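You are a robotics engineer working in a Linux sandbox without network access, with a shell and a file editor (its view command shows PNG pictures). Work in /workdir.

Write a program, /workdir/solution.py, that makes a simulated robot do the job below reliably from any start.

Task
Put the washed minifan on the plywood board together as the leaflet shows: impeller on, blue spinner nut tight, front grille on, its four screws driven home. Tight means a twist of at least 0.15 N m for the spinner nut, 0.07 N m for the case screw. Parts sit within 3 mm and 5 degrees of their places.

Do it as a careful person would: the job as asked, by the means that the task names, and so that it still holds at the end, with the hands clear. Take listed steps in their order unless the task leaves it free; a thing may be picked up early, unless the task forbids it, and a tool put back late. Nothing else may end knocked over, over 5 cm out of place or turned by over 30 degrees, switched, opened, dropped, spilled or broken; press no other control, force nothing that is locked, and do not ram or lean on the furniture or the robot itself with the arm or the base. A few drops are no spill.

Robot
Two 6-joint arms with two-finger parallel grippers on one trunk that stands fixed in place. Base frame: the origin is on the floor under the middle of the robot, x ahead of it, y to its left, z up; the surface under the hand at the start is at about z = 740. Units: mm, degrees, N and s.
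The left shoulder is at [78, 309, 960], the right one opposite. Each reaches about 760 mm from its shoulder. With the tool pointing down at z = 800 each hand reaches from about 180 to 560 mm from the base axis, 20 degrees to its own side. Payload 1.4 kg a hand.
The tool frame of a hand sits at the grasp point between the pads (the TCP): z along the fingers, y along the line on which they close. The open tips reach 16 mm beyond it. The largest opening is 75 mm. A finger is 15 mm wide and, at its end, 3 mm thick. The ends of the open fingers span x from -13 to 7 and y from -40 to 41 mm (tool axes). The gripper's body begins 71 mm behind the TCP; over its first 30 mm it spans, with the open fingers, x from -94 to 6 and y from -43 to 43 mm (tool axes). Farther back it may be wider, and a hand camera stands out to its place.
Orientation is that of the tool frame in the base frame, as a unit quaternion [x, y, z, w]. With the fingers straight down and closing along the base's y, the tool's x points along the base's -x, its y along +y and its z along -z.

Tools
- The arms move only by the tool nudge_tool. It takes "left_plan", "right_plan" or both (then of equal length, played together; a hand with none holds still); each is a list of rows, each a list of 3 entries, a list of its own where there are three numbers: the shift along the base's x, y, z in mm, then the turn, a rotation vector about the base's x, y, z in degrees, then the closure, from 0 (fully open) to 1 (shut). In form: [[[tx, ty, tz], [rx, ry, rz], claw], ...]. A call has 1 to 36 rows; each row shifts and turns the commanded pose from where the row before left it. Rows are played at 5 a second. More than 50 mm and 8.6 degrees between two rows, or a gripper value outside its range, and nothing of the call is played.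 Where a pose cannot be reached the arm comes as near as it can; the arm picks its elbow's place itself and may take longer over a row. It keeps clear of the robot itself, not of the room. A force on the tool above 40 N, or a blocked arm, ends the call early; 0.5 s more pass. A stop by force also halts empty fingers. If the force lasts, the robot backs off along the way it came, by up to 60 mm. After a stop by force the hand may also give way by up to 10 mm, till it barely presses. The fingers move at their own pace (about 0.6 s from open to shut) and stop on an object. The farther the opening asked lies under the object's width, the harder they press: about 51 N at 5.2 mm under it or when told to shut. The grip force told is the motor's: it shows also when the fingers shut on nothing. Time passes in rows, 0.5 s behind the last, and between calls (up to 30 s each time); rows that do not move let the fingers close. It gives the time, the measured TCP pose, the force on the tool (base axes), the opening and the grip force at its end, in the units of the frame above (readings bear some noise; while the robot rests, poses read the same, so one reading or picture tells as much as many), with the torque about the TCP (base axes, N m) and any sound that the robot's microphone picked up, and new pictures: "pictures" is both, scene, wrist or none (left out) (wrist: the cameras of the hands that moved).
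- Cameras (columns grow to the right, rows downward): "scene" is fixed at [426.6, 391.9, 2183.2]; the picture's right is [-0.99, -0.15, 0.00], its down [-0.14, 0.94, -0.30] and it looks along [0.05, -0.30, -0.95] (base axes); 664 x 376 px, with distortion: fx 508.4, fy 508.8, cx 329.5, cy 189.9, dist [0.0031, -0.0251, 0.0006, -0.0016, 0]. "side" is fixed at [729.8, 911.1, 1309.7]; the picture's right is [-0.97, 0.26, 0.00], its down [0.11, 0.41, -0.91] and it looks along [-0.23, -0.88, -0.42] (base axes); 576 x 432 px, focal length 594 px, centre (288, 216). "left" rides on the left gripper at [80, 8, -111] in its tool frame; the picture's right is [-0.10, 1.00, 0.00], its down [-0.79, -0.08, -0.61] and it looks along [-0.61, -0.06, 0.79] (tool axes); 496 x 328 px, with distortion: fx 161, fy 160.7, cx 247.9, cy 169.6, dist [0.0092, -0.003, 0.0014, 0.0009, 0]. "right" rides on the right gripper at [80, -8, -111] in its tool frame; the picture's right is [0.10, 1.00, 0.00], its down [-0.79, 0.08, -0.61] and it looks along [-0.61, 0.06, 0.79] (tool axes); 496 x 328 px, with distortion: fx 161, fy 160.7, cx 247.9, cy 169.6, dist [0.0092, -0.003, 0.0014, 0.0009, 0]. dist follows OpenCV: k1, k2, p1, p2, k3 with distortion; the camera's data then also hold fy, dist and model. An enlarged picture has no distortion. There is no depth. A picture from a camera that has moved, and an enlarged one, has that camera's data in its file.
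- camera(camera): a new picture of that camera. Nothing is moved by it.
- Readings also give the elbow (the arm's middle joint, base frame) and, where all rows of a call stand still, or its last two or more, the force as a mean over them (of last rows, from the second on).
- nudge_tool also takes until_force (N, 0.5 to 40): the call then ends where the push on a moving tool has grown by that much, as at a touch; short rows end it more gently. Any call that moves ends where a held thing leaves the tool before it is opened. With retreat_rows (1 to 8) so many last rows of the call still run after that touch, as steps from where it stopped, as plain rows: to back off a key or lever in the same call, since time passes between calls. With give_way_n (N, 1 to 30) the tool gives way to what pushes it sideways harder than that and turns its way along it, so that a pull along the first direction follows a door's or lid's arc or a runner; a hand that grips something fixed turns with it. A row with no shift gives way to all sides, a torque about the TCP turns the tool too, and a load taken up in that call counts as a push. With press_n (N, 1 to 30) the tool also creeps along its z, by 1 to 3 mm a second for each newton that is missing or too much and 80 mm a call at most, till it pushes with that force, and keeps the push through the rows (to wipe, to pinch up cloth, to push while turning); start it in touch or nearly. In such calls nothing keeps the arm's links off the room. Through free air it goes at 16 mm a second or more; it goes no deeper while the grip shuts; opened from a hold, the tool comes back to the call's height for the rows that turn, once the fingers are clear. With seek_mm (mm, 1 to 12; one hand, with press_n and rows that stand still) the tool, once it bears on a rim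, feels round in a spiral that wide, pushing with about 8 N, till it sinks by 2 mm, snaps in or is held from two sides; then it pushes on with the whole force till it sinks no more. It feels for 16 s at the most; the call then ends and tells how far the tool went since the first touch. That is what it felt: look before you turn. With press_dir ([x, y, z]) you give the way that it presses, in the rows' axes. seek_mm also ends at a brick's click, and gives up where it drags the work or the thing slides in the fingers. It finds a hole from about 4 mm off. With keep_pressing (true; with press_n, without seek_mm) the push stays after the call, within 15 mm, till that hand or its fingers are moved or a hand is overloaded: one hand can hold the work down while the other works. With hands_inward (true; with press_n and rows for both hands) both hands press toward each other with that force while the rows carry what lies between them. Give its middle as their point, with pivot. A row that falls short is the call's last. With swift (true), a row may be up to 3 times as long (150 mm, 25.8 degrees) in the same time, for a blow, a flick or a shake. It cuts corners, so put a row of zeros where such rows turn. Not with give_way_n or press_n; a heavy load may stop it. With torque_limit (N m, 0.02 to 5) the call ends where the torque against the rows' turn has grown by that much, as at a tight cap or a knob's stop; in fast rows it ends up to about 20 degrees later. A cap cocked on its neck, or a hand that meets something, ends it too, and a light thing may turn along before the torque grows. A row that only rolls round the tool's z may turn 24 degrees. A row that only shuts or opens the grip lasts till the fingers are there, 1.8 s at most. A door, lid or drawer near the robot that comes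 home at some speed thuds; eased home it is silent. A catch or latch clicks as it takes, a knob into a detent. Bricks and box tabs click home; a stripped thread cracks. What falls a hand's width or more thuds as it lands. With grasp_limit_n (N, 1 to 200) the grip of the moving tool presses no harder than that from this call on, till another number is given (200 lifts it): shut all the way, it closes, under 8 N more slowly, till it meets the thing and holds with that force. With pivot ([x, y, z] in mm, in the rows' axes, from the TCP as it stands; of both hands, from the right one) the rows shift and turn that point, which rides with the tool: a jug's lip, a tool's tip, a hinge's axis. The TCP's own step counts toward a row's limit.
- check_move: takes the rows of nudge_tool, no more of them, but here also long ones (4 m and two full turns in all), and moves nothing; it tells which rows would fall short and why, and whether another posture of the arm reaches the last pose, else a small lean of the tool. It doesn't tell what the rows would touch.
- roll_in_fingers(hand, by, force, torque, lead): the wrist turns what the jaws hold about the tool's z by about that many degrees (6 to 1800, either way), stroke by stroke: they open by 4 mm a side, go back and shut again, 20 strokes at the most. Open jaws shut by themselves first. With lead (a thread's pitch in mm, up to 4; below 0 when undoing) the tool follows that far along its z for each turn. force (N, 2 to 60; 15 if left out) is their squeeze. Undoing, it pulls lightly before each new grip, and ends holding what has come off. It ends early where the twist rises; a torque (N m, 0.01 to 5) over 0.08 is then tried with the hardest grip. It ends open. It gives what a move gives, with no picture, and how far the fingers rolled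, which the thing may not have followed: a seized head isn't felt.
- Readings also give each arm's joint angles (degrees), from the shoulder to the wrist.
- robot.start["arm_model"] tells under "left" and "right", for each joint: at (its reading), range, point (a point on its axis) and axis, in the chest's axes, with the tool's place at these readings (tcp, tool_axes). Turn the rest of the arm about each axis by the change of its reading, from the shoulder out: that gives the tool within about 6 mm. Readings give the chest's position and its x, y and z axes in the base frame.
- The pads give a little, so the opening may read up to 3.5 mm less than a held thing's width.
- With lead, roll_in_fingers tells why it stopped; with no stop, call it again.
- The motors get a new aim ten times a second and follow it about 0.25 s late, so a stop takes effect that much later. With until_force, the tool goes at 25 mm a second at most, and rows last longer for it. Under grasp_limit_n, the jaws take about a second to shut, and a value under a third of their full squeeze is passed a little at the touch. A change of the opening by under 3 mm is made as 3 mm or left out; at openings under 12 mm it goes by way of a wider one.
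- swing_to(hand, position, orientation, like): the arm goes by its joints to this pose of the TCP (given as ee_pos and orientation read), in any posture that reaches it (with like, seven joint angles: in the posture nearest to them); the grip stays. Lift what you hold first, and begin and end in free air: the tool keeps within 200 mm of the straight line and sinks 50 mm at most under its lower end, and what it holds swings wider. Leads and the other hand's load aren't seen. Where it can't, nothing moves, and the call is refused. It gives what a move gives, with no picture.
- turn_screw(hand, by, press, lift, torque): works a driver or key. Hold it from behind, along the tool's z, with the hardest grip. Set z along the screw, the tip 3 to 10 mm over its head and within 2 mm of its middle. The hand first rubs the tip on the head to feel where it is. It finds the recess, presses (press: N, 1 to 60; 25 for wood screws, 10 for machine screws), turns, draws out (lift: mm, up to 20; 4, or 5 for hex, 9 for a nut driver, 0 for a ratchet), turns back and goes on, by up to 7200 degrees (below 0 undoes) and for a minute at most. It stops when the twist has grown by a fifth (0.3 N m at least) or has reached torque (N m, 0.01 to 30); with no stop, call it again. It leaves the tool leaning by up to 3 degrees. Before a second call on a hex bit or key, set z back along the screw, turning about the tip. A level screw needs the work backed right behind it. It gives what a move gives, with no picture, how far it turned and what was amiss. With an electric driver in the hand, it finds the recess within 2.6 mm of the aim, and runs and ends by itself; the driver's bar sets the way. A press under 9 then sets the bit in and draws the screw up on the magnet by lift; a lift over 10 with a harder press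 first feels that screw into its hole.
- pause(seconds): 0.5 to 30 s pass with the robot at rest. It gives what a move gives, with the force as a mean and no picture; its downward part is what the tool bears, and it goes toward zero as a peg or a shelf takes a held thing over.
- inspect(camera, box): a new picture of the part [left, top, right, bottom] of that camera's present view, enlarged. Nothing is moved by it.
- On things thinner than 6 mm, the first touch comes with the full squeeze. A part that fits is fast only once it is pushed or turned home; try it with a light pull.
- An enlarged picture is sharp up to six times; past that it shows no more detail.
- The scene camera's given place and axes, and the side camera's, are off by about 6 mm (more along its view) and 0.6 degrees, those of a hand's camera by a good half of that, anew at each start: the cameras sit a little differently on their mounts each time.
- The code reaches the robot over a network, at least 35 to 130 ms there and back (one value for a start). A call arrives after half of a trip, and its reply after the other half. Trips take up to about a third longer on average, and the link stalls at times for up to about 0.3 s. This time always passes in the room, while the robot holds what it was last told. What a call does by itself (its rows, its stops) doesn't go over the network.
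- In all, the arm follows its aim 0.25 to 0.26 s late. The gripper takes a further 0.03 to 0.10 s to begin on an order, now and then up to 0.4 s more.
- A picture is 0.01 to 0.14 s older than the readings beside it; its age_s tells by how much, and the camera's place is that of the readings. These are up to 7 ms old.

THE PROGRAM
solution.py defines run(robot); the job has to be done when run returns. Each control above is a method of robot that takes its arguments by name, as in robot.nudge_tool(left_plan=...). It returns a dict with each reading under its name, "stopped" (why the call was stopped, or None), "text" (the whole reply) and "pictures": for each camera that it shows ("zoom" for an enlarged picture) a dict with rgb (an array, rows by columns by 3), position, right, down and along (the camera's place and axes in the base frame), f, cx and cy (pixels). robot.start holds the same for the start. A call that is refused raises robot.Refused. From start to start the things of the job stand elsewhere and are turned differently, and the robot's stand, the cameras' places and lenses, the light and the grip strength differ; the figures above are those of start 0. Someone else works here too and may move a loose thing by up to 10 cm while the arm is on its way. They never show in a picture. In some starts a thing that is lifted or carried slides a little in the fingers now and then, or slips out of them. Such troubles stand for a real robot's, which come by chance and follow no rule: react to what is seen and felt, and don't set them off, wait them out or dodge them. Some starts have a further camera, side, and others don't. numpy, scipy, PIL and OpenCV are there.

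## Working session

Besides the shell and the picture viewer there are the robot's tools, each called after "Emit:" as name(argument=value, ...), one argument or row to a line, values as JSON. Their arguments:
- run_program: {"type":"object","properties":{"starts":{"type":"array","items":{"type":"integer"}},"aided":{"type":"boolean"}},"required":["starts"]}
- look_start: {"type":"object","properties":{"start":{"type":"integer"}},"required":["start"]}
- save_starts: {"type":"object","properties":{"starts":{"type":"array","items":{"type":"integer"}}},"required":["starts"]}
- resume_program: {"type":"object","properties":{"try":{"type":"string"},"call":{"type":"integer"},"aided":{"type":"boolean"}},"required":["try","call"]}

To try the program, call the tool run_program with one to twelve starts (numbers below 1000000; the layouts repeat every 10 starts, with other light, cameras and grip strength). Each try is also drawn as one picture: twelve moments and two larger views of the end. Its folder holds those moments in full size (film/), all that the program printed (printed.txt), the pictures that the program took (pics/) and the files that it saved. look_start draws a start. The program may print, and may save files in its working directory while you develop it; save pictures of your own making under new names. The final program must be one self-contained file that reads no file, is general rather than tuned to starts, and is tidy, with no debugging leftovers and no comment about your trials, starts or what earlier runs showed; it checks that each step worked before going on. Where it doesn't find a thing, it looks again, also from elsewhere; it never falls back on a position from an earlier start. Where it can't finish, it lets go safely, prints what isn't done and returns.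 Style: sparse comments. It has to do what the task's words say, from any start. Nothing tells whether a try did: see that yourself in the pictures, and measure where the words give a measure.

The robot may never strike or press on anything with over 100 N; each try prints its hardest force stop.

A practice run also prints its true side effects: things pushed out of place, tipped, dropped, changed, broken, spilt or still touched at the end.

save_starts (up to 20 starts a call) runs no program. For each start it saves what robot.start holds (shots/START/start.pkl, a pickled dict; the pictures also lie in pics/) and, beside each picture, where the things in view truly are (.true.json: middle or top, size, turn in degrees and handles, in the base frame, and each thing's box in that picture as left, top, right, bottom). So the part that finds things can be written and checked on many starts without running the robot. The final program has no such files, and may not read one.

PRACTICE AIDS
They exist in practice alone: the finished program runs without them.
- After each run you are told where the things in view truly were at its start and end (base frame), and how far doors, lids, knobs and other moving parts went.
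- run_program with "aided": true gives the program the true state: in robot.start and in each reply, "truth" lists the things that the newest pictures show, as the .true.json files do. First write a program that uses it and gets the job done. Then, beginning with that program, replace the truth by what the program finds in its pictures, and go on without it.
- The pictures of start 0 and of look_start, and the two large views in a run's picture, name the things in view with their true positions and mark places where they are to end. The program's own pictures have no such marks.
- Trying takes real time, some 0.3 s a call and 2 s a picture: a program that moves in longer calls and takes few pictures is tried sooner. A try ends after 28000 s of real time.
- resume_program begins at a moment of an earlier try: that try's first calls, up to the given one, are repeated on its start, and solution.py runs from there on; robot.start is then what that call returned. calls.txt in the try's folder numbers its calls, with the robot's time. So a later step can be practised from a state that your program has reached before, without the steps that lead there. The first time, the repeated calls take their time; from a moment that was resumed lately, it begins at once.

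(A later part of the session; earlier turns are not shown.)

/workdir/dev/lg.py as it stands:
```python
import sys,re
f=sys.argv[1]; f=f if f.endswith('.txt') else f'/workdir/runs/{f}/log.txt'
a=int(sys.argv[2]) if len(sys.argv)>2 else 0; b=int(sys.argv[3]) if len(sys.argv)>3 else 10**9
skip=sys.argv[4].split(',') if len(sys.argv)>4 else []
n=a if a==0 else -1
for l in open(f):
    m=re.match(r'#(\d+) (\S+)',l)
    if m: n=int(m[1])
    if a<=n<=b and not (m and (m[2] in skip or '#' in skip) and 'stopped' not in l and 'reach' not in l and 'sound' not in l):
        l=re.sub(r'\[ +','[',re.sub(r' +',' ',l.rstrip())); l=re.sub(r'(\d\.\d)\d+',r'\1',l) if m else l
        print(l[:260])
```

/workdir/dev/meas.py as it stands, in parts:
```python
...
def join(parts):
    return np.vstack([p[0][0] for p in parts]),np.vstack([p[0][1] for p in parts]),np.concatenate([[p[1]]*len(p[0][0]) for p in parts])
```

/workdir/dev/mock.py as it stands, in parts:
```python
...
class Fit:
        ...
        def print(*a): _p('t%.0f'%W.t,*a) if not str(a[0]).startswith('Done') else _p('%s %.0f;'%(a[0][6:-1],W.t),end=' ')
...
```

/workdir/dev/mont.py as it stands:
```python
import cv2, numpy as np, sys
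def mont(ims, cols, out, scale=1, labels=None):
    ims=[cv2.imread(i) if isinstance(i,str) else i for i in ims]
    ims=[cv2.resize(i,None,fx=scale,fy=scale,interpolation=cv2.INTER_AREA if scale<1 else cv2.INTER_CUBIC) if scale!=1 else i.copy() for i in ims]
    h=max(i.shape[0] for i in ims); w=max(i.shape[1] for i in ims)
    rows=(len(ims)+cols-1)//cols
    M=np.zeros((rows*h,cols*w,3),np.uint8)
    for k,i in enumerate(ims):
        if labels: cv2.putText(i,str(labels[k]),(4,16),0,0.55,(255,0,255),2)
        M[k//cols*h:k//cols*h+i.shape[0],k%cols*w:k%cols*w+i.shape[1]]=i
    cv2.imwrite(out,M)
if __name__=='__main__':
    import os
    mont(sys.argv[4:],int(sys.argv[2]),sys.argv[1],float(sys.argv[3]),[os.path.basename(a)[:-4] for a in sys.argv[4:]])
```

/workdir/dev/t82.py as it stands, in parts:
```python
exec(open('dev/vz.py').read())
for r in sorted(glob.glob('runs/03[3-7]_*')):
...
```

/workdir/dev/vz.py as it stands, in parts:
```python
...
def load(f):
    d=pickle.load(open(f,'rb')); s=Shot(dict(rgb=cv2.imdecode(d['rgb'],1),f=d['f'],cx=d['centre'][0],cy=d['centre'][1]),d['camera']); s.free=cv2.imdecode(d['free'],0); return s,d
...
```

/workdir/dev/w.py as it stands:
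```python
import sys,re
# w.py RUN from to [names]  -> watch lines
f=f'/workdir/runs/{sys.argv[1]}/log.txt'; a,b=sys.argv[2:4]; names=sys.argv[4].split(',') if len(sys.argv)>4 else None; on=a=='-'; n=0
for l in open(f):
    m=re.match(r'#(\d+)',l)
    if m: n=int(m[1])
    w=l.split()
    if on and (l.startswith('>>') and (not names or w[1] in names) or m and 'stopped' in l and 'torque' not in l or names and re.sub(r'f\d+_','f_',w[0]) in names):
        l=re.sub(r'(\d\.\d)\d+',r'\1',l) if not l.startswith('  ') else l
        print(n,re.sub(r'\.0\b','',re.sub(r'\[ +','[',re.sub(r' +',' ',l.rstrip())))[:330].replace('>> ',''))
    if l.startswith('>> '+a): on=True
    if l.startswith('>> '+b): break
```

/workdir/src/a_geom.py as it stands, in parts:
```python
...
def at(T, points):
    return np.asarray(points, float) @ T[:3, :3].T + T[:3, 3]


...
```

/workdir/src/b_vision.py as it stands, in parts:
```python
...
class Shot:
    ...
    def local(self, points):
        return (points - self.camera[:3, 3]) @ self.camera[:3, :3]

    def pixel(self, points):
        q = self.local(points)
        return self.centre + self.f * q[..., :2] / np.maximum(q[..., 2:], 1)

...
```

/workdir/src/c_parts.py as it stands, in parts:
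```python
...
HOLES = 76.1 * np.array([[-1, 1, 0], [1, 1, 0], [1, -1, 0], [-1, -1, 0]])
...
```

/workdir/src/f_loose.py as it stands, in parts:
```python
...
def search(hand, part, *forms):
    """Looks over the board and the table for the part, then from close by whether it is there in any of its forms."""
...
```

```bash
cd /workdir; ls runs | grep 038; python3 dev/w.py 038_start41 put_grille return_board take,search,lay,set_in,landed,feel_in,stand_screw,find_heads,put_screws,hover | cut -c1-330; grep -h "stopped in\|out of reach" runs/038_start*/log.txt | grep -v "torque" | sed 's/ \+/ /g' | cut -c1-330; grep -c "left the tool" runs/038_start*/log.txt
```

```text
038_start24
038_start40
038_start41
038_start42
038_start43
038_start44
038_start45
038_start46
038_start47
038_start48
038_start49
038_start51
251 take t386 screw True 7.7 [12.8 0. 25.4]
264 hover t401 [0 -0.1 13.7]
268 landed [-1.2 0.5 0.4] [-1.7 -0.1 3.3] [(array([0. , -6.2, 7. ]), -141, 4)]
270 feel_in t411 [-2 -1.4 -0.6] [-3.7 -0.8 0.9]
270 set_in t411 True [-76.1 76.1] [-2 -1.4 -0.6] [-3.7 -0.8 0.9] [(array([0.6, -8.3, 5. ]), -141, 0)]
275 stand_screw t419 True [([613, -63, 846], -141, 0)]
284 take t430 screw True 7.7 [9.5 0.1 26.7]
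303 hover t448 [0.4 -0 13.9]
306 set_in t452 True [-76.1 -76.1] [0.1 -0.2 -0.5] [-0.4 -0.7 4. ] [(array([-0.3, -8.8, 5. ]), -133, 0)]
311 stand_screw t459 True [([503, 42, 846], -133, 0)]
322 take t470 screw True 7.7 [8.8 0.1 27.2]
335 hover t485 [-0.2 -0.1 14.2]
338 set_in t488 True [76.1 76.1] [-0.5 -0 -0.6 ] [-1.2 -0.3 6.1] [(array([0, -8.1, 5. ]), -146, 0)]
343 stand_screw t497 True [([509, -173, 846], -146, 0)]
352 take t507 screw True 7.7 [9.1 0.3 27.6]
368 hover t523 [0.3 0.5 13.5]
371 landed [0.6 1 0] [-0.4 -0.5 4.1] [(array([-0.5, -9.3, 6. ]), -161, 1)]
373 feel_in t529 [0.6 2.3 0.1] [-2. -0.8 4.3]
373 set_in t529 True [76.1 -76.1] [0.6 2.3 0.1] [-2. -0.8 4.3] [(array([-0.5, -9.3, 6. ]), -161, 1)]
378 stand_screw t537 True [([399, -69, 846], -160, 0)]
395 find_heads t548 [(array([-0.8, -0.2, 14. ]), [([614, -63, 846], -141, 0)]), (array([-0.4, -0.2, 13.5]), [([510, -173, 846], -146, 0)]), (array([-0.7, -0.5, 13.2]), [([399, -69, 846], -160, 0)]), (array([-4.1, 1.2 , 16]), [([507, 42, 848], -125, 2)])]
403 take t553 screw False 15.8 None
420 find_heads t564 [(array([-0.6, -0.1, 14.1]), [([614, -63, 846], -141, 0)]), (array([-0.3, -0.1, 13.4]), [([510, -173, 846], -146, 0)]), (array([-0.6, -0.3, 13.2]), [([399, -69, 846], -160, 0)]), (array([-4.1, 1.3, 15.9]), [([507, 42, 848], -125, 2)])]
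428 take t568 screw False 16 None
445 find_heads t580 [(array([-0.6, -0.1 , 13.9]), [([614, -63, 846], -141, 0)]), (array([-0.2, -0.1, 13.6]), [([510, -173, 846], -146, 0)]), (array([-0.5, -0.3, 13.5]), [([399, -69, 846], -160, 0)]), (array([-4.1, 1.3, 15.9]), [([507, 42, 848], -125, 2)])]
453 take t584 screw False 15.5 None
470 find_heads t595 [(array([-0.6, 0.1, 14.1]), [([614, -63, 846], -141, 0)]), (array([-0.2, -0, 13.8]), [([510, -173, 846], -146, 0)]), (array([-0.6, -0.2, 13.2]), [([399, -69, 846], -160, 0)]), (array([-4.1, 1.6 , 16]), [([507, 42, 848], -125, 2)])]
470 put_screws FAILED 1 of the screws could not be stood in the holes
#461 take t636.6 r at [278.04 -27.52 -69.12] err [0. 0. 0.] [-0. -0. -0.] F [0.2 0.9 0.7] M [-0.01, 0.0, -0.02] gap 57.8 0.8 stopped in row 7 (right hand): the force on the tool passed its limit at 40 N (the readings are from after the stop); the commanded pose is now the measured one stops so far: 1, the hardest at 40 N | stopp
#974 lay t1345.4 r at [278.04 -19.98 -67.95] err [0. 0. 0.] [-0. 0. -0.] F [-0.9 1.2 2.1] M [0.56, 0.35, 0.11] gap 30.4 51.0 stopped in row 5 (right hand): the force on the tool passed its limit at 47 N (the readings are from after the stop); the commanded pose is now the measured one stops so far: 2, the hardest at 47 N | stopp
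#987 take t1366.6 r at [276.11 -26.06 -69.01] err [0. 0. 0.] [ 0. -0. -0.] F [-0.7 0.3 0.4] M [-0.01, -0.01, 0.02] gap 57.6 0.1 stopped in row 7 (right hand): the force on the tool passed its limit at 40 N (the readings are from after the stop); the commanded pose is now the measured one stops so far: 3, the hardest at 47 N | st
#328 take t499.9 r at [229.03 -77. -41.27] err [0. 0. 0.] [0. 0. 0.] F [-0.4 1.1 1.6] M [0.0, 0.04, -0.03] gap 21.7 0.1 out of reach right hand out of reach, approached as far as the arm can: row 5 (row 5: the arm would meet the robot's body; short by 5.0 mm and 0.0 degrees)
#329 settle t500.8 r at [229.04 -77. -41.37] err [0. 0. 0.] [0. 0. 0.] F [-0.2 0.6 0.2] M [-0.02, -0.01, -0.02] gap 21.7 0.0 out of reach right hand out of reach, approached as far as the arm can: row 1 (row 1: the arm would meet the robot's body; short by 4.0 mm and 0.0 degrees)
#659 release t941.3 r at [225.12 14.4 -68.17] err [0. 0. 0.] [-0. 0. 0.] F [-1.4 -0.1 3.9] M [0.12, 0.05, -0.02] gap 31.5 46.2 stopped in row 1 (right hand): the arm was blocked (forearm on something outside); the commanded pose is now the measured one the right forearm leant on something, up to 31 N | stops so far: 1 | stopped 
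#800 travel t1128.7 r at [162.03 -35.64 30.84] err [0. 0. 0.] [ 0. -0. -0.] F [2.2 1.2 0.1] M [-0.02, -0.02, 0.03] gap 0.0 43.8 stopped in row 7 (right hand): the held thing left the tool; the commanded pose is now the measured one stopped in row 7 (right hand): the held thing left the tool; the commanded pose is now the measure
#1702 travel t2415.8 r at [165.35 -54.37 16.77] err [0. 0. 0.] [ 0. 0. -0.] F [-0.8 -1.1 0.2] M [0.05, 0.01, 0.02] gap 0.0 42.4 stopped in row 5 (right hand): the held thing left the tool; the commanded pose is now the measured one stopped in row 5 (right hand): the held thing left the tool; the commanded pose is now the measure
runs/038_start24/log.txt:0
runs/038_start40/log.txt:0
runs/038_start41/log.txt:0
runs/038_start42/log.txt:0
runs/038_start43/log.txt:0
runs/038_start44/log.txt:0
runs/038_start45/log.txt:0
runs/038_start46/log.txt:0
runs/038_start47/log.txt:0
runs/038_start48/log.txt:0
runs/038_start49/log.txt:0
runs/038_start51/log.txt:2
```

```bash
cd /workdir; python3 dev/w.py 038_start51 put_screws return_board take,search,lay,aim,strokes,drive_screw,draw_tight | cut -c1-230
```

```text
408 search t571 screwdriver [280.7 -302.8 760.9] on board [328.1 2.5 -80] 136.3 [('cross scr', [([280, -302, 769], -43, 0)])]
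422 take t583 screwdriver True 32.9 [-158.3 1.4 -9]
432 lay t595 screwdriver
437 search t601 screwdriver [327.5 -268.9 761.3] on board [271.4 13.2 -79.6] 136.1 [('cross scr', [([325, -269, 769], -43, 0)])]
446 take t614 screwdriver True 32.7 [140.5 0.7 73.6]
453 aim t619 [76.1 -76.1] top 15.1 spot 14.3 [10.2 4.8 16. ] tilt 1.9 [143.8 1.4 66.7] [([395, -68, 846], -165, 0)]
485 strokes t674 False
491 aim t674 [76.1 -76.1] top 14 spot 13.6 [1.4 1.5 10.7] tilt 1.5 [146.1 1.2 62.6] [([395, -68, 845], -91, 0)]
542 strokes t759 False
548 aim t759 [76.1 -76.1] top 11.5 spot 12.2 [1.7 0.3 10.3] tilt 0.6 [147.8 1.6 62.4] [([395, -69, 844], -86, 0)]
597 strokes t839 False
603 aim t839 [76.1 -76.1] top 10.7 spot 10.9 [-1.9 1 12.7] tilt 2 [147.5 -0.2 59.8 ] [([395, -69, 843], -4, 0)]
624 strokes t874 False
630 aim t874 [76.1 -76.1] top 10.4 spot 10.6 [-2.8 -0.2 16.6] tilt 2.3 [145.7 -0.5 52.9 ] [([395, -69, 842], 174, 0)]
662 draw_tight t926 False -49.1 0.1 [2 0 -1.8]
671 draw_tight t938 True 8.1 0.2 [1.5 1.1 -3.6]
672 strokes t940 True
678 aim t940 [76.1 -76.1] top 11.1 spot 10 [2.7 -0.5 9.9 ] tilt 1.1 [146.5 0.4 51.6 ] [([395, -67, 842], 137, 0)]
681 drive_screw t952 [76.1 -76.1 0. ] [([395, -67, 842], 137, 0)]
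688 aim t957 [-76.1 76.1] top 14 spot 14.3 [-0.2 -4.4 21.1] tilt 1.2 [145.6 3.6 52.2] [([610, -63, 846], -141, 0)]
714 strokes t1000 False
720 aim t1000 [-76.1 76.1] top 13.6 spot 13.9 [0.7 0.7 10.8] tilt 0.7 [146.6 2. 52.2] [([610, -63, 845], 72, 0)]
743 strokes t1042 False
749 aim t1042 [-76.1 76.1] top 13.1 spot 13.4 [1.7 4 11.7] tilt 4.2 [149.3 -1.4 40.2] [([610, -63, 845], 163, 0)]
768 strokes t1077 False
774 aim t1077 [-76.1 76.1] top 13 spot 13 [2 2.8 11.6 ] tilt 2.1 [150.7 -1.9 34.9] [([610, -63, 845], -17, 0)]
785 lay t1106 screwdriver
790 search t1113 screwdriver [329.5 -271.6 759.4] on board [272 16.5 -81.5 ] 137.2 [('cross scr', [([325, -273, 769], -43, 22)])]
799 take t1126 screwdriver True 31.9 [137.5 -0.4 71.8]
800 #800 travel t1128.7 r at [162 -35.6 30.8] err [0. 0. 0.] [0. -0. -0.] F [2.2 1.2 0.1] M [-0, -0, 0] gap 0 43.8 stopped in row 7 (right hand): the held thing left the tool; the commanded pose is now the measured one stopped in 
800 aim FAILED the screwdriver's tip is not to be seen over the hole
804 lay t1134 screwdriver
809 search t1141 screwdriver [363.1 -222.5 760.3] on board [213.2 7.1 -80.6] 123.8 [('cross scr', [([357, -227, 766], -59, 101)])]
823 take t1157 screwdriver False 58 None
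828 search t1166 screwdriver [360.2 -217.8 762.4 ] on board [211.8 1.8 -78.6] 124.7 [('cross scr', [([355, -220, 766], -56, 148)])]
837 take t1178 screwdriver True 32.7 [138.3 0.2 70.4]
844 aim t1184 [-76.1 76.1] top 13 spot 14.3 [-2.1 -4.8 18.5 ] tilt 3.9 [131.9 4.6 77.9 ] [([609, -63, 845], -17, 0)]
884 strokes t1252 False
890 aim t1252 [-76.1 76.1] top 12.3 spot 13.4 [-2.5 2.8 9.7] tilt 1.1 [132.3 2.3 79.5] [([609, -63, 844], -69, 0)]
925 strokes t1309 False
931 aim t1309 [-76.1 76.1] top 12 spot 12.7 [-4.2 -0.1 14] tilt 2.8 [128.3 -0.2 81.2] [([609, -63, 843], -69, 0)]
1004 strokes t1421 False
1010 aim t1421 [-76.1 76.1] top 10.6 spot 11.3 [-2 -3.5 16.3] tilt 1.8 [129.1 0.1 74.3] [([609, -63, 842], 172, 0)]
1042 draw_tight t1475 False -47.6 0.1 [3.5 -5.2 -3.7]
1055 draw_tight t1492 True 8.5 0.2 [5.2 1.2 -5.5]
1056 strokes t1494 True
1066 aim t1494 [-76.1 76.1] top 9.9 spot 10.4 [0.8 -0.3 12.5] tilt 3.6 [123.3 -0.1 82.4] [([609, -64, 842], 163, 0)]
1069 drive_screw t1512 [-76.1 76.1 0. ] [([609, -64, 842], 163, 0)]
1076 aim t1515 [-76.1 -76.1] top 15.4 spot 14.3 [-0.1 -1.9 17.7] tilt 0.2 [124 0.3 82.3 ] [([500, 42, 846], -133, 0)]
1086 lay t1540 screwdriver
1091 search t1548 screwdriver [363.9 -219.9 760.6] on board [210.8 5.9 -80.3] 125.1 [('cross scr', [([359, -223, 764], -56, 148)])]
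1109 take t1567 screwdriver True 32.9 [140.5 -0.8 66.3]
1116 aim t1573 [-76.1 -76.1] top 14.4 spot 14.3 [-8.6 -13.8 22.1] tilt 5.3 [130.3 6.6 74.8] [([500, 42, 846], -133, 0)]
1130 strokes t1599 False
1136 aim t1599 [-76.1 -76.1] top 14.6 spot 14.1 [-0.1 1.3 11.2] tilt 0.3 [131.3 3.9 73] [([500, 42, 846], 175, 0)]
1150 strokes t1626 False
1156 aim t1626 [-76.1 -76.1] top 14 spot 13.9 [-1 1.3 13.6] tilt 1.7 [130.3 1.6 73. ] [([500, 42, 846], 89, 0)]
1211 strokes t1716 False
1217 aim t1716 [-76.1 -76.1] top 12.9 spot 12.5 [0.6 1.1 13.3] tilt 0.4 [132.7 1 71] [([500, 42, 844], 125, 0)]
1241 strokes t1760 False
1247 aim t1760 [-76.1 -76.1] top 12.3 spot 12 [-0 0.6 9.1] tilt 0.6 [133.9 0.1 68.8] [([500, 42, 844], -145, 0)]
1306 strokes t1853 False
1312 aim t1853 [-76.1 -76.1] top 11.2 spot 10.6 [-2.9 -2.1 15] tilt 1.3 [134 0 64.5] [([499, 42, 842], -145, 0)]
1343 strokes t1907 False
1349 aim t1907 [-76.1 -76.1] top 10.2 spot 10 [-2 -3.3 8.8] tilt 2.5 [130.2 0.9 72.4] [([499, 42, 842], -145, 0)]
1361 draw_tight t1929 True 1.8 0.2 [4.6 1.4 -3.8]
1362 strokes t1931 True
1368 aim t1931 [-76.1 -76.1] top 10.3 spot 10 [-0.6 -0.6 14] tilt 0.7 [129.7 -2 71.1] [([499, 42, 842], 171, 0)]
1371 drive_screw t1945 [-76.1 -76.1 0. ] [([499, 42, 842], 171, 0)]
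1378 aim t1948 [76.1 76.1] top 12.7 spot 14.3 [-1.2 -2.8 17.7] tilt 0.3 [127.3 0.2 72.3 ] [([504, -173, 846], -163, 0)]
1388 lay t1975 screwdriver
1393 search t1983 screwdriver [366. -218.9 760.6] on board [208.6 6.7 -80.3] 126.2 [('cross scr', [([360, -221, 764], -55, 151)])]
1412 take t2004 screwdriver True 32.9 [141.9 -0.9 65.8]
1420 aim t2010 [76.1 76.1] top 13.4 spot 14.3 [-11.8 -11.9 25.6] tilt 5.4 [129.4 8.1 75.5] [([504, -173, 846], -163, 0)]
1475 strokes t2098 False
1481 aim t2098 [76.1 76.1] top 13.1 spot 13 [2.5 5.5 9.4] tilt 2.6 [139 0.3 61.6] [([504, -173, 845], -69, 0)]
1498 strokes t2129 False
1504 aim t2129 [76.1 76.1] top 13 spot 12.7 [0.9 0.5 12.4] tilt 3.6 [138.7 -0.6 58.5] [([504, -173, 845], -173, 0)]
1566 strokes t2224 False
1572 aim t2224 [76.1 76.1] top 12 spot 11.5 [-1.3 0.1 11.8] tilt 1.2 [136 -0.3 60.4] [([504, -173, 844], 97, 0)]
1592 strokes t2260 False
1598 aim t2260 [76.1 76.1] top 11.9 spot 11.1 [2.4 3 9.4] tilt 0.8 [138.5 -0.3 57.6] [([504, -173, 844], -81, 0)]
1632 strokes t2317 False
1638 aim t2317 [76.1 76.1] top 11.4 spot 10.4 [-0.2 1.1 11.1] tilt 0.4 [138.7 -0.8 56.5] [([504, -173, 843], -77, 0)]
1664 strokes t2362 False
1670 aim t2362 [76.1 76.1] top 10.9 spot 10 [-8.7 -4.5 16.4] tilt 5.3 [130.3 0.9 66.5] [([504, -173, 843], 25, 0)]
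1680 lay t2389 screwdriver
1685 search t2397 screwdriver [368.6 -216.7 759.9] on board [205.2 7.2 -81] 128.8 [('cross scr', [([363, -220, 764], -52, 148)])]
1701 take t2414 screwdriver True 32.9 [138 -0.8 67.4]
1702 #1702 travel t2415.8 r at [165.3 -54.3 16.7] err [0. 0. 0.] [0. 0. -0.] F [-0.8 -1.1 0.2] M [0, 0, 0] gap 0 42.4 stopped in row 5 (right hand): the held thing left the tool; the commanded pose is now the measured one stopped 
1702 aim FAILED the screwdriver's tip is not to be seen over the hole
1706 lay t2421 screwdriver
1711 search t2428 screwdriver [374.7 -212.1 761.7] on board [197.7 8.4 -79.2] 135 [('cross scr', [([373, -211, 764], -42, 127)])]
1728 take t2448 screwdriver True 32.9 [140.6 -0.5 67.3]
1735 aim t2453 [76.1 76.1] top 11.1 spot 14.3 [-16.2 -3.9 27.6] tilt 6 [124.4 -0.7 79.6] [([504, -173, 843], 25, 0)]
1751 lay t2486 screwdriver
1756 search t2494 screwdriver [374.3 -213 761] on board [198.6 8.7 -79.8] 134.5 [('cross scr', [([373, -213, 765], -43, 128)])]
1772 take t2512 screwdriver True 32.9 [138.1 -0.2 67.9]
1782 lay t2524 screwdriver
1787 search t2533 screwdriver [373.1 -209.5 761] on board [196.9 5.4 -79.9] 135.2 [('cross scr', [([372, -210, 765], -42, 129)])]
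1808 take t2547 screwdriver True 32.7 [-156.5 0.1 13.6]
1815 lay t2556 screwdriver
1820 search t2562 screwdriver [284.6 -298.9 760.2] on board [322.7 2.7 -80.7] 130.9 [('cross scr', [([283, -297, 762], -48, 157)])]
```

```bash
cd /workdir; grep -l "forearm" runs/038_*/log.txt; python3 dev/lg.py 038_start41 366 404 | cut -c1-200; grep -n "507.0, 42\|50[3-6].0, 42.0" runs/038_start41/log.txt | cut -c1-100 | head
```

```text
runs/038_start45/log.txt
#368 hover t522.7 r at [78.8 -80.3 37.6] err [0.0 -0.4 -0.8] [-0.1 0.1 0.0] F [0. -1.3 0.3] M [0.0, 0.0, -0.0] gap 7.7 57.1
 f124_screw_over_ear score 0.98 n 23 off [0.22 -0.18 0.78 -0.05 -0.02 -0. ] 0.1s
 f125_ear score 0.93 n 125 off [-0.14 -0.11 0.76 -0.01 -0.01 0.04] 0.2s
>> find_tip left (array([0.49, 0.61, -0.62]), array([0.34, 0.55, 13.64]), array([-0., -0., 1.])) arm [0.34 0.35 13.61] TRUE [(array([-0.55, -9.32, 19. ]), -153.0, 4)]
 f126_screw_over_ear score 0.67 n 44 off [-2.04 1.92 1. -1.04 -0.91 -0. ] 0.1s
 f127_ear score 0.84 n 90 off [2.09 -1.29 0.34 -0.04 -0.03 -0. ] 0.1s
>> find_tip right (array([-0.79, 0.13, -0.6 ]), array([1.36, 0.43, 14.27]), array([0.01, -0.02, 1. ])) arm [0.34 0.35 13.61] TRUE [(array([-0.55, -9.32, 18. ]), -153.0, 4)]
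>> correct 0.23 [0.39 0.57 13.57] [7.93 -2.68 27.1 ] [-0.44 -0.02 -0.9 ]
>> hover t523 [0.39 0.57 13.57]
#371 set_in t525.6 r at [79.2 -80.1 24.0] err [0.1 -1.0 1.8] [-0.2 -0.5 -0.1] F [-0.4 -0.5 4.1] M [0.0, -0.0, 0.0] gap 7.7 57.2
>> landed [0.61 1.03 0.06] [-0.4 -0.5 4.1] [(array([-0.55, -9.32, 6. ]), -161.0, 1)]
#373 feel_in t529.3 r at [79.2 -78.8 24.1] err [1.0 -1.9 1.4] [-0.3 -0.5 -0.2] F [-2. -0.8 4.3] M [-0.0, 0.0, -0.0] gap 7.7 57.3
>> feel_in t529 [0.69 2.39 0.16] [-2. -0.8 4.3]
>> set_in t529 True [76.1 -76.1] [0.69 2.39 0.16] [-2. -0.8 4.3] [(array([-0.55, -9.32, 6. ]), -161.0, 1)]
#375 release t530.2 r at [78.9 -78.1 24.4] err [0.6 -0.2 1.2 ] [-0.0 -0.2 -0.1] F [0. 0.8 6.8] M [0.0, 0.0, 0.0] gap 7.7 56.7
#376 release t531.1 r at [79.1 -79.1 24.6] err [-0.1 0.3 1.5 ] [0.1 -0.0 0.0] F [-0.4 -0.3 1.6] M [0.0, 0.0, 0.0] gap 13.8 0.8
#377 release t533.1 r at [78.2 -78.5 69.1] err [1.0 0.0 -0.6 ] [0.0 -0.1 -0.1] F [2.6 1.9 -0.5] M [0.0, -0.0, -0.0] gap 13.8 0.0
#378 travel t537.3 l at [-242.7 -490.1 172. ] err [1.8 -1.3 -0.4] [0.1 -0.0 -0.0] F [0.4 0.2 0.2] M [-0.0, -0.0, -0.0] gap 75.0 0.0
>> stand_screw t537 True [([399.0, -69.0, 846.0], -160.0, 0)]
#381 travel t540.3 r at [36.2 -77.6 167.3 ] err [-0.4 -0.7 -0.0] [-0.0 0.1 0.1] F [-1.5 -1.6 -0.5] M [0.0, 0.0, 0.0] gap 75.0 0.1
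 f128_grille score 0.80 n 377 off [-0.21 0.64 0.32 0.19 0.03 0.46] 0.3s
 f129_head_on_ear score 0.64 n 80 off [-0.72 -0.31 -0.33 0.09 0.06 0. ] 0.1s
 f130_head_on_ear score 0.84 n 80 off [-0.25 -0.1 -0.66 0.13 -0.01 0. ] 0.1s
 f131_head_on_ear score 0.68 n 80 off [-0.69 0.04 -1.59 -0.2 -0.05 0. ] 0.1s
 f132_head_on_ear score 0.60 n 80 off [-4.26 1.65 1.33 -0.05 -0.06 0. ] 0.1s
#388 travel t544.3 r at [63.2 -33.8 172.9] err [-1.7 0.4 -1.3] [-0.1 0.0 -0.1] F [0.7 0.3 0.8] M [-0.0, 0.0, 0.0] gap 75.0 0.1
 f133_grille score 0.81 n 382 off [0.13 1.68 -0.27 0.05 -0.01 -0.04] 0.3s
 f134_head_on_ear score 0.59 n 80 off [-0.74 -0.74 -0.21 0.02 -0.06 0. ] 0.1s
 f135_head_on_ear score 0.86 n 80 off [-0.25 -0.46 -0.49 -0.02 -0.05 0. ] 0.1s
 f136_head_on_ear score 0.63 n 80 off [-0.57 -0.92 -0.95 0.08 -0.09 0. ] 0.1s
 f137_head_on_ear score 0.64 n 80 off [-4.36 0.45 1.69 -0.04 -0.09 0. ] 0.1s
#395 travel t548.3 r at [82.2 20.4 168.1] err [-0.5 0.0 0.2] [0.2 0.1 -0.2] F [1.6 0.5 1.7] M [-0.0, 0.0, -0.0] gap 75.0 0.1
 f138_grille score 0.83 n 377 off [0.86 -0.39 -0.26 -0.29 -0.11 0.21] 0.3s
 f139_head_on_ear score 0.57 n 80 off [-1.09 0.39 -0.36 0.01 -0.08 0. ] 0.1s
 f140_head_on_ear score 0.63 n 80 off [-0.64 -0.15 -1.04 0.08 -0.2 0. ] 0.1s
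 f141_head_on_ear score 0.78 n 80 off [-0.88 -0.74 -0.56 0.05 -0.01 0. ] 0.1s
 f142_head_on_ear score 0.64 n 80 off [-3.92 1.45 2.24 -0.12 0.06 0. ] 0.1s
>> find_heads t548 [(array([-0.86, -0.23, 14. ]), [([614.0, -63.0, 846.0], -141.0, 0)]), (array([-0.41, -0.25, 13.57]), [([510.0, -173.0, 846.0], -146.0, 0)]), (array([-0.73, -0.54, 13.27]), [([399.0,
#403 travel t552.8 r at [-76.6 -76.0 62.6] err [0.8 1.0 0.2] [-0.1 -0.1 0.2] F [0.3 0.9 1.1] M [-0.0, 0.0, 0.0] gap 15.8 0.2
 f143_head_on_ear score 0.52 n 80 off [2.21 -0.91 3.8 0.01 0.36 0. ] 0.1s
>> take t553 screw False 15.8 None
360:>> stand_screw t459 True [([503.0, 42.0, 846.0], -133.0, 0)]
480:>> find_heads t548 [(array([-0.86, -0.23, 14.  ]), [([614.0, -63.0, 846.0], -141.0, 0)]), (array
502:>> find_heads t564 [(array([-0.64, -0.17, 14.13]), [([614.0, -63.0, 846.0], -141.0, 0)]), (array
524:>> find_heads t580 [(array([-0.67, -0.1 , 13.99]), [([614.0, -63.0, 846.0], -141.0, 0)]), (array
546:>> find_heads t595 [(array([-0.64,  0.14, 14.18]), [([614.0, -63.0, 846.0], -141.0, 0)]), (array
```

```bash
cd /workdir; for s in 24 40 42 43 44 45 46 47 48 49; do echo "== $s"; python3 dev/w.py 038_start$s put_screws return_board take,lay,aim,strokes,drive_screw,draw_tight | python3 -c "
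import sys,re
o=[]
for l in sys.stdin:
    w=l.split()
    if w[1]=='take': o.append('TAKE%s'%('' if 'True' in l else '-'))
    elif w[1]=='lay': o.append('LAY')
    elif w[1]=='aim':
        if 'FAILED' in l: o.append('aimFAIL'); continue
        m=re.search(r'top (\S+).*tilt \S+ \[(\S+) \S+ (\S+?) ?\]',l); o.append('%.0f/%.0f'%(float(m[2]),float(m[3])))
    elif w[1]=='draw_tight': o.append('T' if 'True' in l else 't')
    elif w[1]=='drive_screw': o.append('<%s top %s z%s>\n'%(w[2],m[1],re.findall(r', (8\d\d)\]',l)))
print(' '.join(o))
"; done
```

```text
== 24
TAKE LAY TAKE 142/68 144/66 145/66 146/64 t T 146/65 <t886 top 10.1 z['842']>
 148/63 148/61 150/60 150/59 152/58 t T 151/58 <t1233 top 9.4 z['842']>
 152/58 152/57 153/56 154/55 t T 153/54 <t1540 top 10.8 z['842']>
 153/57 153/57 155/55 157/53 t T 156/54 <t1844 top 9.5 z['842']>
 LAY TAKE LAY
== 40
TAKE LAY TAKE 140/67 144/61 146/60 146/58 t T 144/61 <t976 top 9.9 z['842']>
 144/63 145/62 139/68 134/72 136/71 129/80 119/91 LAY TAKE 137/67 T 137/66 <t1454 top 9.8 z['842']>
 140/69 143/63 146/63 145/62 t T 146/60 <t1786 top 10.3 z['842']>
 143/62 145/60 144/60 137/67 t 131/76 T 130/76 <t2127 top 9.6 z['842']>
 LAY TAKE LAY
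== 42
TAKE LAY TAKE 136/76 139/69 141/68 144/59 146/52 t T 148/48 <t917 top 9.2 z['842']>
 148/48 150/40 151/33 LAY TAKE 143/68 144/65 t 146/64 T 146/63 <t1303 top 9.7 z['842']>
 148/63 149/62 150/61 151/59 t T 152/59 <t1598 top 10.5 z['842']>
 149/61 151/60 147/66 140/74 145/74 t 144/73 T 144/73 <t1984 top 9.7 z['842']>
 LAY TAKE LAY
== 43
TAKE LAY TAKE 137/67 142/58 138/69 138/71 t T 138/71 <t944 top 9.7 z['842']>
 140/71 139/71 140/72 140/71 141/71 T 141/70 <t1313 top 10.2 z['842']>
 143/70 142/70 143/69 144/69 t T 143/69 <t1624 top 10.4 z['842']>
 142/70 144/69 145/68 146/68 t T 146/67 <t1938 top 9.8 z['842']>
 LAY TAKE LAY
== 44
TAKE LAY TAKE 146/68 148/67 149/66 152/63 T 151/64 <t948 top 9.7 z['842']>
 153/64 152/61 153/60 154/58 155/59 T 155/56 <t1307 top 9.9 z['842']>
 156/57 157/54 158/53 160/52 t T 158/52 <t1623 top 10 z['842']>
 158/54 159/54 160/52 161/52 t 163/47 T 162/48 <t1977 top 9.4 z['842']>
 LAY TAKE LAY
== 45
TAKE LAY TAKE 143/68 141/73 141/76 135/87 LAY TAKE 140/66 t T 139/66 <t1026 top 9.6 z['842']>
 144/68 142/68 141/70 141/73 141/73 137/81 141/77 141/80 T 144/79 <t1472 top 10 z['842']>
 139/81 139/81 140/80 141/80 T 142/79 <t1791 top 10 z['842']>
 139/80 141/81 141/79 141/79 143/79 T 141/80 <t2123 top 10.2 z['842']>
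 LAY TAKE LAY
== 46
TAKE LAY TAKE 141/69 143/67 143/67 146/66 T 146/65 <t921 top 9.5 z['842']>
 148/65 147/65 150/63 152/62 151/61 T 152/61 <t1268 top 10 z['842']>
 151/60 152/58 153/58 153/58 T 154/58 <t1580 top 10.1 z['842']>
 152/58 153/57 154/56 154/56 157/54 T 156/54 <t1916 top 9.8 z['842']>
 LAY TAKE LAY
== 47
TAKE LAY TAKE 141/67 144/63 144/66 147/62 T 147/62 <t937 top 9.6 z['842']>
 147/62 150/61 150/60 152/59 t T 152/58 <t1257 top 9.9 z['842']>
 151/57 152/57 153/54 154/56 T 154/54 <t1555 top 10.3 z['842']>
 152/57 154/56 155/55 156/55 t T 156/54 <t1873 top 9.7 z['842']>
 LAY TAKE LAY
== 48
TAKE LAY TAKE 141/67 143/65 139/75 142/71 t T 143/70 <t965 top 10.3 z['842']>
 141/76 144/68 144/71 146/72 146/67 T 147/67 <t1308 top 8.1 z['842']>
 148/66 148/65 150/64 150/63 t T 150/61 <t1620 top 10.5 z['842']>
 149/63 149/62 151/61 151/62 151/61 T 153/60 <t1942 top 10 z['842']>
 LAY TAKE LAY
== 49
TAKE LAY TAKE 142/67 140/73 139/78 138/80 t T 139/79 <t926 top 9.3 z['842']>
 140/80 139/81 139/80 137/80 142/73 143/75 144/74 145/72 144/73 144/72 145/72 145/73 146/71 T 147/72 <t1433 top 9.8 z['842']>
 148/68 147/68 148/68 150/67 150/66 T 150/66 <t1770 top 10.6 z['842']>
 149/68 150/68 150/66 152/66 T 151/68 <t2082 top 9.7 z['842']>
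 LAY TAKE LAY
```

```bash
cd /workdir; python3 dev/lg.py 038_start41 304 366 | grep -v "find_tip\|_ear\|correct" | cut -c1-170; cat > dev/t85.py <<'E'
exec(open('dev/vz.py').read())
ims=[]
for f in sorted(glob.glob('runs/038_start41/f*_grille.pkl'))+glob.glob('runs/038_start41/f13[27]_head*')+glob.glob('runs/038_start41/f143_head*'):
    n=int(os.path.basename(f)[1:4])
    if not 75<n<144: continue
    d=pickle.load(open(f,'rb')); s=load(f); s=s[0] if isinstance(s,tuple) else s
    p=at(d['pose'],HOLES[3]+10*Z) if 'grille' in f else at(d['pose'],15*Z); u,v=s.pixel(p); r=s.f*25/s.local(p)[2]
    k=150/r; im=cv2.warpAffine(s.rgb[...,::-1].astype(np.uint8),np.array([[k,0,150-k*u],[0,k,150-k*v]]),(300,300),flags=cv2.INTER_CUBIC)
    cv2.putText(im,str(n),(5,20),0,.7,(0,0,255),2); ims.append(im)
while len(ims)%4: ims.append(ims[0]*0)
cv2.imwrite('v/a.png',np.vstack([np.hstack(ims[i:i+4]) for i in range(0,len(ims),4)]))
E
python3 dev/t85.py
```

```text
#306 set_in t451.5 r at [-72.3 -80.4 25.4] err [-0.2 0.1 1.4] [-0.2 0.0 -0.1] F [-0.4 -0.7 4. ] M [-0.0, -0.0, 0.0] gap 7.7 56.8
>> set_in t452 True [-76.1 -76.1] [0.15 -0.21 -0.57] [-0.4 -0.7 4. ] [(array([-0.35, -8.85, 5. ]), -133.0, 0)]
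#308 release t452.3 r at [-72.3 -80.4 25.4] err [-0. -0. 1.] [0. -0. -0.] F [-0.2 -0.1 2. ] M [-0.0, -0.0, 0.0] gap 7.7 56.7
#309 release t453.3 r at [-73.5 -80.9 25.5] err [0.5 1.2 1. ] [0.2 -0.4 0.0] F [1.8 1.3 0.9] M [0.0, 0.0, 0.0] gap 13.8 0.1
#310 release t455.3 r at [-74.3 -81.8 68.0] err [-0.1 1.1 -2.4] [-0.0 0.2 0.1] F [0. -0.1 -1.3] M [0.0, -0.0, 0.0] gap 13.8 0.1
#311 travel t458.9 l at [-242.6 -492.1 175.5 ] err [0.4 0.0 3.1] [-0.0 0. -0.3] F [0.7 1.4 0.7] M [0.0, -0.0, -0.0] gap 75.0 0.1
>> stand_screw t459 True [([503.0, 42.0, 846.0], -133.0, 0)]
#314 travel t463.3 r at [224.2 -77.1 -10.7] err [-0.1 -0.4 2.0] [-0.1 -0.1 -0.4] F [0.8 0.3 0.9] M [-0.0, 0.0, -0.0] gap 21.8 0.0
 f091_screw_in_holder score 0.62 n 94 off [1.09 0.22 0.07 -0.2 -0.44 0. ] 0.1s
#316 take t465.4 r at [225.3 -75.4 -45.6] err [0.9 -1.3 2.1 ] [-0.0 -0.1 -0.3] F [-0.4 -0.2 0.9] M [0.0, 0.0, 0.0] gap 21.8 0.0
#317 settle t466.2 r at [225.3 -77.5 -48.4] err [-0.5 -0.0 -0.7 ] [-0.2 -0.0 -0. ] F [0.3 -0.3 1.4] M [0.0, 0.0, 0.0] gap 21.8 0.1
 f092_screw_in_holder score 0.77 n 94 off [-0.73 -1.44 -0.12 -0.3 0.14 0. ] 0.1s
#319 settle t467.1 r at [224.0 -78.3 -48.4] err [0.1 0.0 -0.5] [0.2 0.0 0.1] F [0. 0.3 -0.1] M [-0.0, -0.0, -0.0] gap 21.8 0.1
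 f093_screw_in_holder score 0.81 n 94 off [-0.13 0.18 0.1 -0.28 0.12 0. ] 0.1s
#321 take t468.2 r at [223.7 -78.6 -48.3 ] err [0.1 0.4 -0.4] [0.1 -0.1 0.3 ] F [0. -0.4 0.1] M [0.0, 0.0, 0.0] gap 7.7 56.9
#322 take t469.8 r at [223.4 -78.1 -23.5 ] err [0.5 -0.1 -0.1] [-0.0 0.1 -0.1] F [0.5 -0.1 -1.1] M [0.0, -0.0, -0.0] gap 7.7 56.6
>> take t470 screw True 7.7 [8.84 0.13 27.29]
#324 travel t474.4 r at [78.3 73.8 50.8] err [0.8 0.9 1.6] [0.3 -0.2 0.3] F [0.5 0. 1.1] M [0.0, 0.0, 0.0] gap 7.7 57.3
#325 hover t475.8 r at [79.8 73.3 39.8] err [-0.4 0.1 1.1] [0.3 -0.2 0.3] F [-0.5 -0.4 1.2] M [0.0, 0.0, 0.0] gap 7.7 56.7
 f094_grille score 0.83 n 268 off [2.1 0.73 -0.66 -0.31 -0.29 -0.24] 0.1s
#328 travel t481.1 l at [-101.9 -28.5 183.1] err [-1.6 1.9 -0.9] [-0.1 0.2 0.3] F [-2.8 1.4 -1.5] M [0.0, -0.0, 0.0] gap 75.0 0.1
 f095_grille score 0.84 n 212 off [0.4 0.43 1.26 0.23 0.09 -0.26] 0.1s
#332 hover t483.3 r at [80.2 73.2 38.7 ] err [-0.6 0.6 0.2] [0.0 -0.0 0.0] F [0. 0.2 0. ] M [0.0, 0.0, -0.0] gap 7.7 56.3
#335 hover t485.1 r at [79.8 73.6 38.4 ] err [-0.1 0.2 -0.2] [0.0 -0.0 0.2 ] F [0.2 0.4 0.2] M [-0.0, 0.0, -0.0] gap 7.7 56.4
>> hover t485 [-0.26 -0.17 14.23]
#338 set_in t488.1 r at [79.7 73.7 23.5] err [0.2 0.3 1.3] [0.1 -0.1 -0.1] F [-1.2 -0.3 6.1] M [0.0, -0.0, 0.0] gap 7.7 57.1
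>> set_in t488 True [76.1 76.1] [-0.5 -0.03 -0.6 ] [-1.2 -0.3 6.1] [(array([0.05, -8.12, 5. ]), -146.0, 0)]
#340 release t489.0 r at [79.6 73.7 23.7] err [0.1 0.1 1.2] [-0.0 0.1 0. ] F [-2.9 -0.1 2.5] M [0.0, -0.0, 0.0] gap 7.7 57.4
#341 release t490.3 r at [79.9 74.5 23.4] err [0.4 -0.7 0.9] [-0.2 0.0 0.0] F [-1.2 -0.7 0.7] M [-0.0, 0.0, -0.0] gap 13.8 0.6
#342 release t492.1 r at [80.1 76.0 66.9 ] err [1.0 -1.2 -1.5] [0.0 -0.1 -0.1] F [5. 2.1 0.2] M [0.0, 0.0, 0.0] gap 13.8 0.1
#343 travel t497.1 l at [-240.2 -490.6 171.2] err [-0.2 -2.6 -1.1] [0.0 -0.1 -0.2 ] F [0. -0.6 -0.8] M [0.0, 0.0, -0.0] gap 75.0 0.0
>> stand_screw t497 True [([509.0, -173.0, 846.0], -146.0, 0)]
#346 travel t501.5 r at [223.4 -128.3 -9.4] err [-1.3 2.0 3.2] [-0.1 -0.3 -0.2] F [-0.5 -0.2 0.3] M [0.0, -0.0, 0.0] gap 21.8 0.1
 f108_screw_in_holder score 0.71 n 95 off [-0.69 -1.25 0.48 -0.91 -0.17 -0. ] 0.1s
#348 take t503.6 r at [223.6 -128.5 -45.6] err [-1.4 0.9 1.6] [-0.3 -0.2 -0.1] F [-0.8 -0.3 1.6] M [-0.0, 0.0, 0.0] gap 21.8 0.0
#349 settle t504.4 r at [223.2 -127.2 -47.9] err [-0.3 0.4 -0.6] [0.0 -0.2 -0.2 ] F [0.2 0.4 0.9] M [-0.0, 0.0, -0.0] gap 21.8 0.0
 f109_screw_in_holder score 0.84 n 95 off [-0.09 0.57 -0.3 -0.21 0.06 0. ] 0.1s
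#351 take t505.5 r at [223.5 -126.1 -48.8] err [0.1 -0.3 -1.3] [0.4 0.4 -0.0] F [-1.9 0.6 3.3] M [-0.0, -0.0, -0.0] gap 7.7 56.5
#352 take t507.1 r at [222.0 -125.9 -24.7] err [1.2 0.8 -0.9] [0.0 -0.1 -0.0] F [-0.3 -0.3 -1.2] M [0.0, -0.0, -0.0] gap 7.7 57.3
>> take t507 screw True 7.7 [9.1 0.31 27.63]
#354 travel t510.8 r at [80.6 -78.0 50.8 ] err [-1.0 0.0 1.3] [0.1 0.5 0.4] F [-0.4 0.2 0.7] M [0.0, 0.0, 0.0] gap 7.7 57.3
#355 hover t512.2 r at [80.1 -77.3 40.2 ] err [-0.2 -0.1 1.2] [0.1 0.4 0.3 ] F [0.1 0.5 -0.3] M [0.0, 0.0, -0.0] gap 7.7 57.4
 f110_grille score 0.80 n 220 off [-1.44 -1.03 0.28 -0.1 -0.04 0.07] 0.1s
#358 travel t516.8 l at [-94.2 -165.0 198.4] err [1.3 0.2 0.5] [0.0 0.1 -0.0] F [-0.4 0.3 0.6] M [-0.0, 0.0, 0.0] gap 75.0 0.0
 f111_grille score 0.80 n 364 off [-0.03 -0.28 -0.13 0.13 0.01 -0. ] 0.1s
#362 hover t518.9 r at [78.9 -78.9 39.8] err [-0.9 -0.5 0.2] [0.2 0.0 -0.1] F [0.9 -0.2 0.2] M [-0.0, 0.0, -0.0] gap 7.7 56.9
#365 hover t520.8 r at [80.0 -79.8 40.8] err [0.4 -0.3 0.8] [0.2 0.0 -0.0] F [1.2 -0.6 1.2] M [-0.0, 0.0, 0.0] gap 7.7 56.9
```

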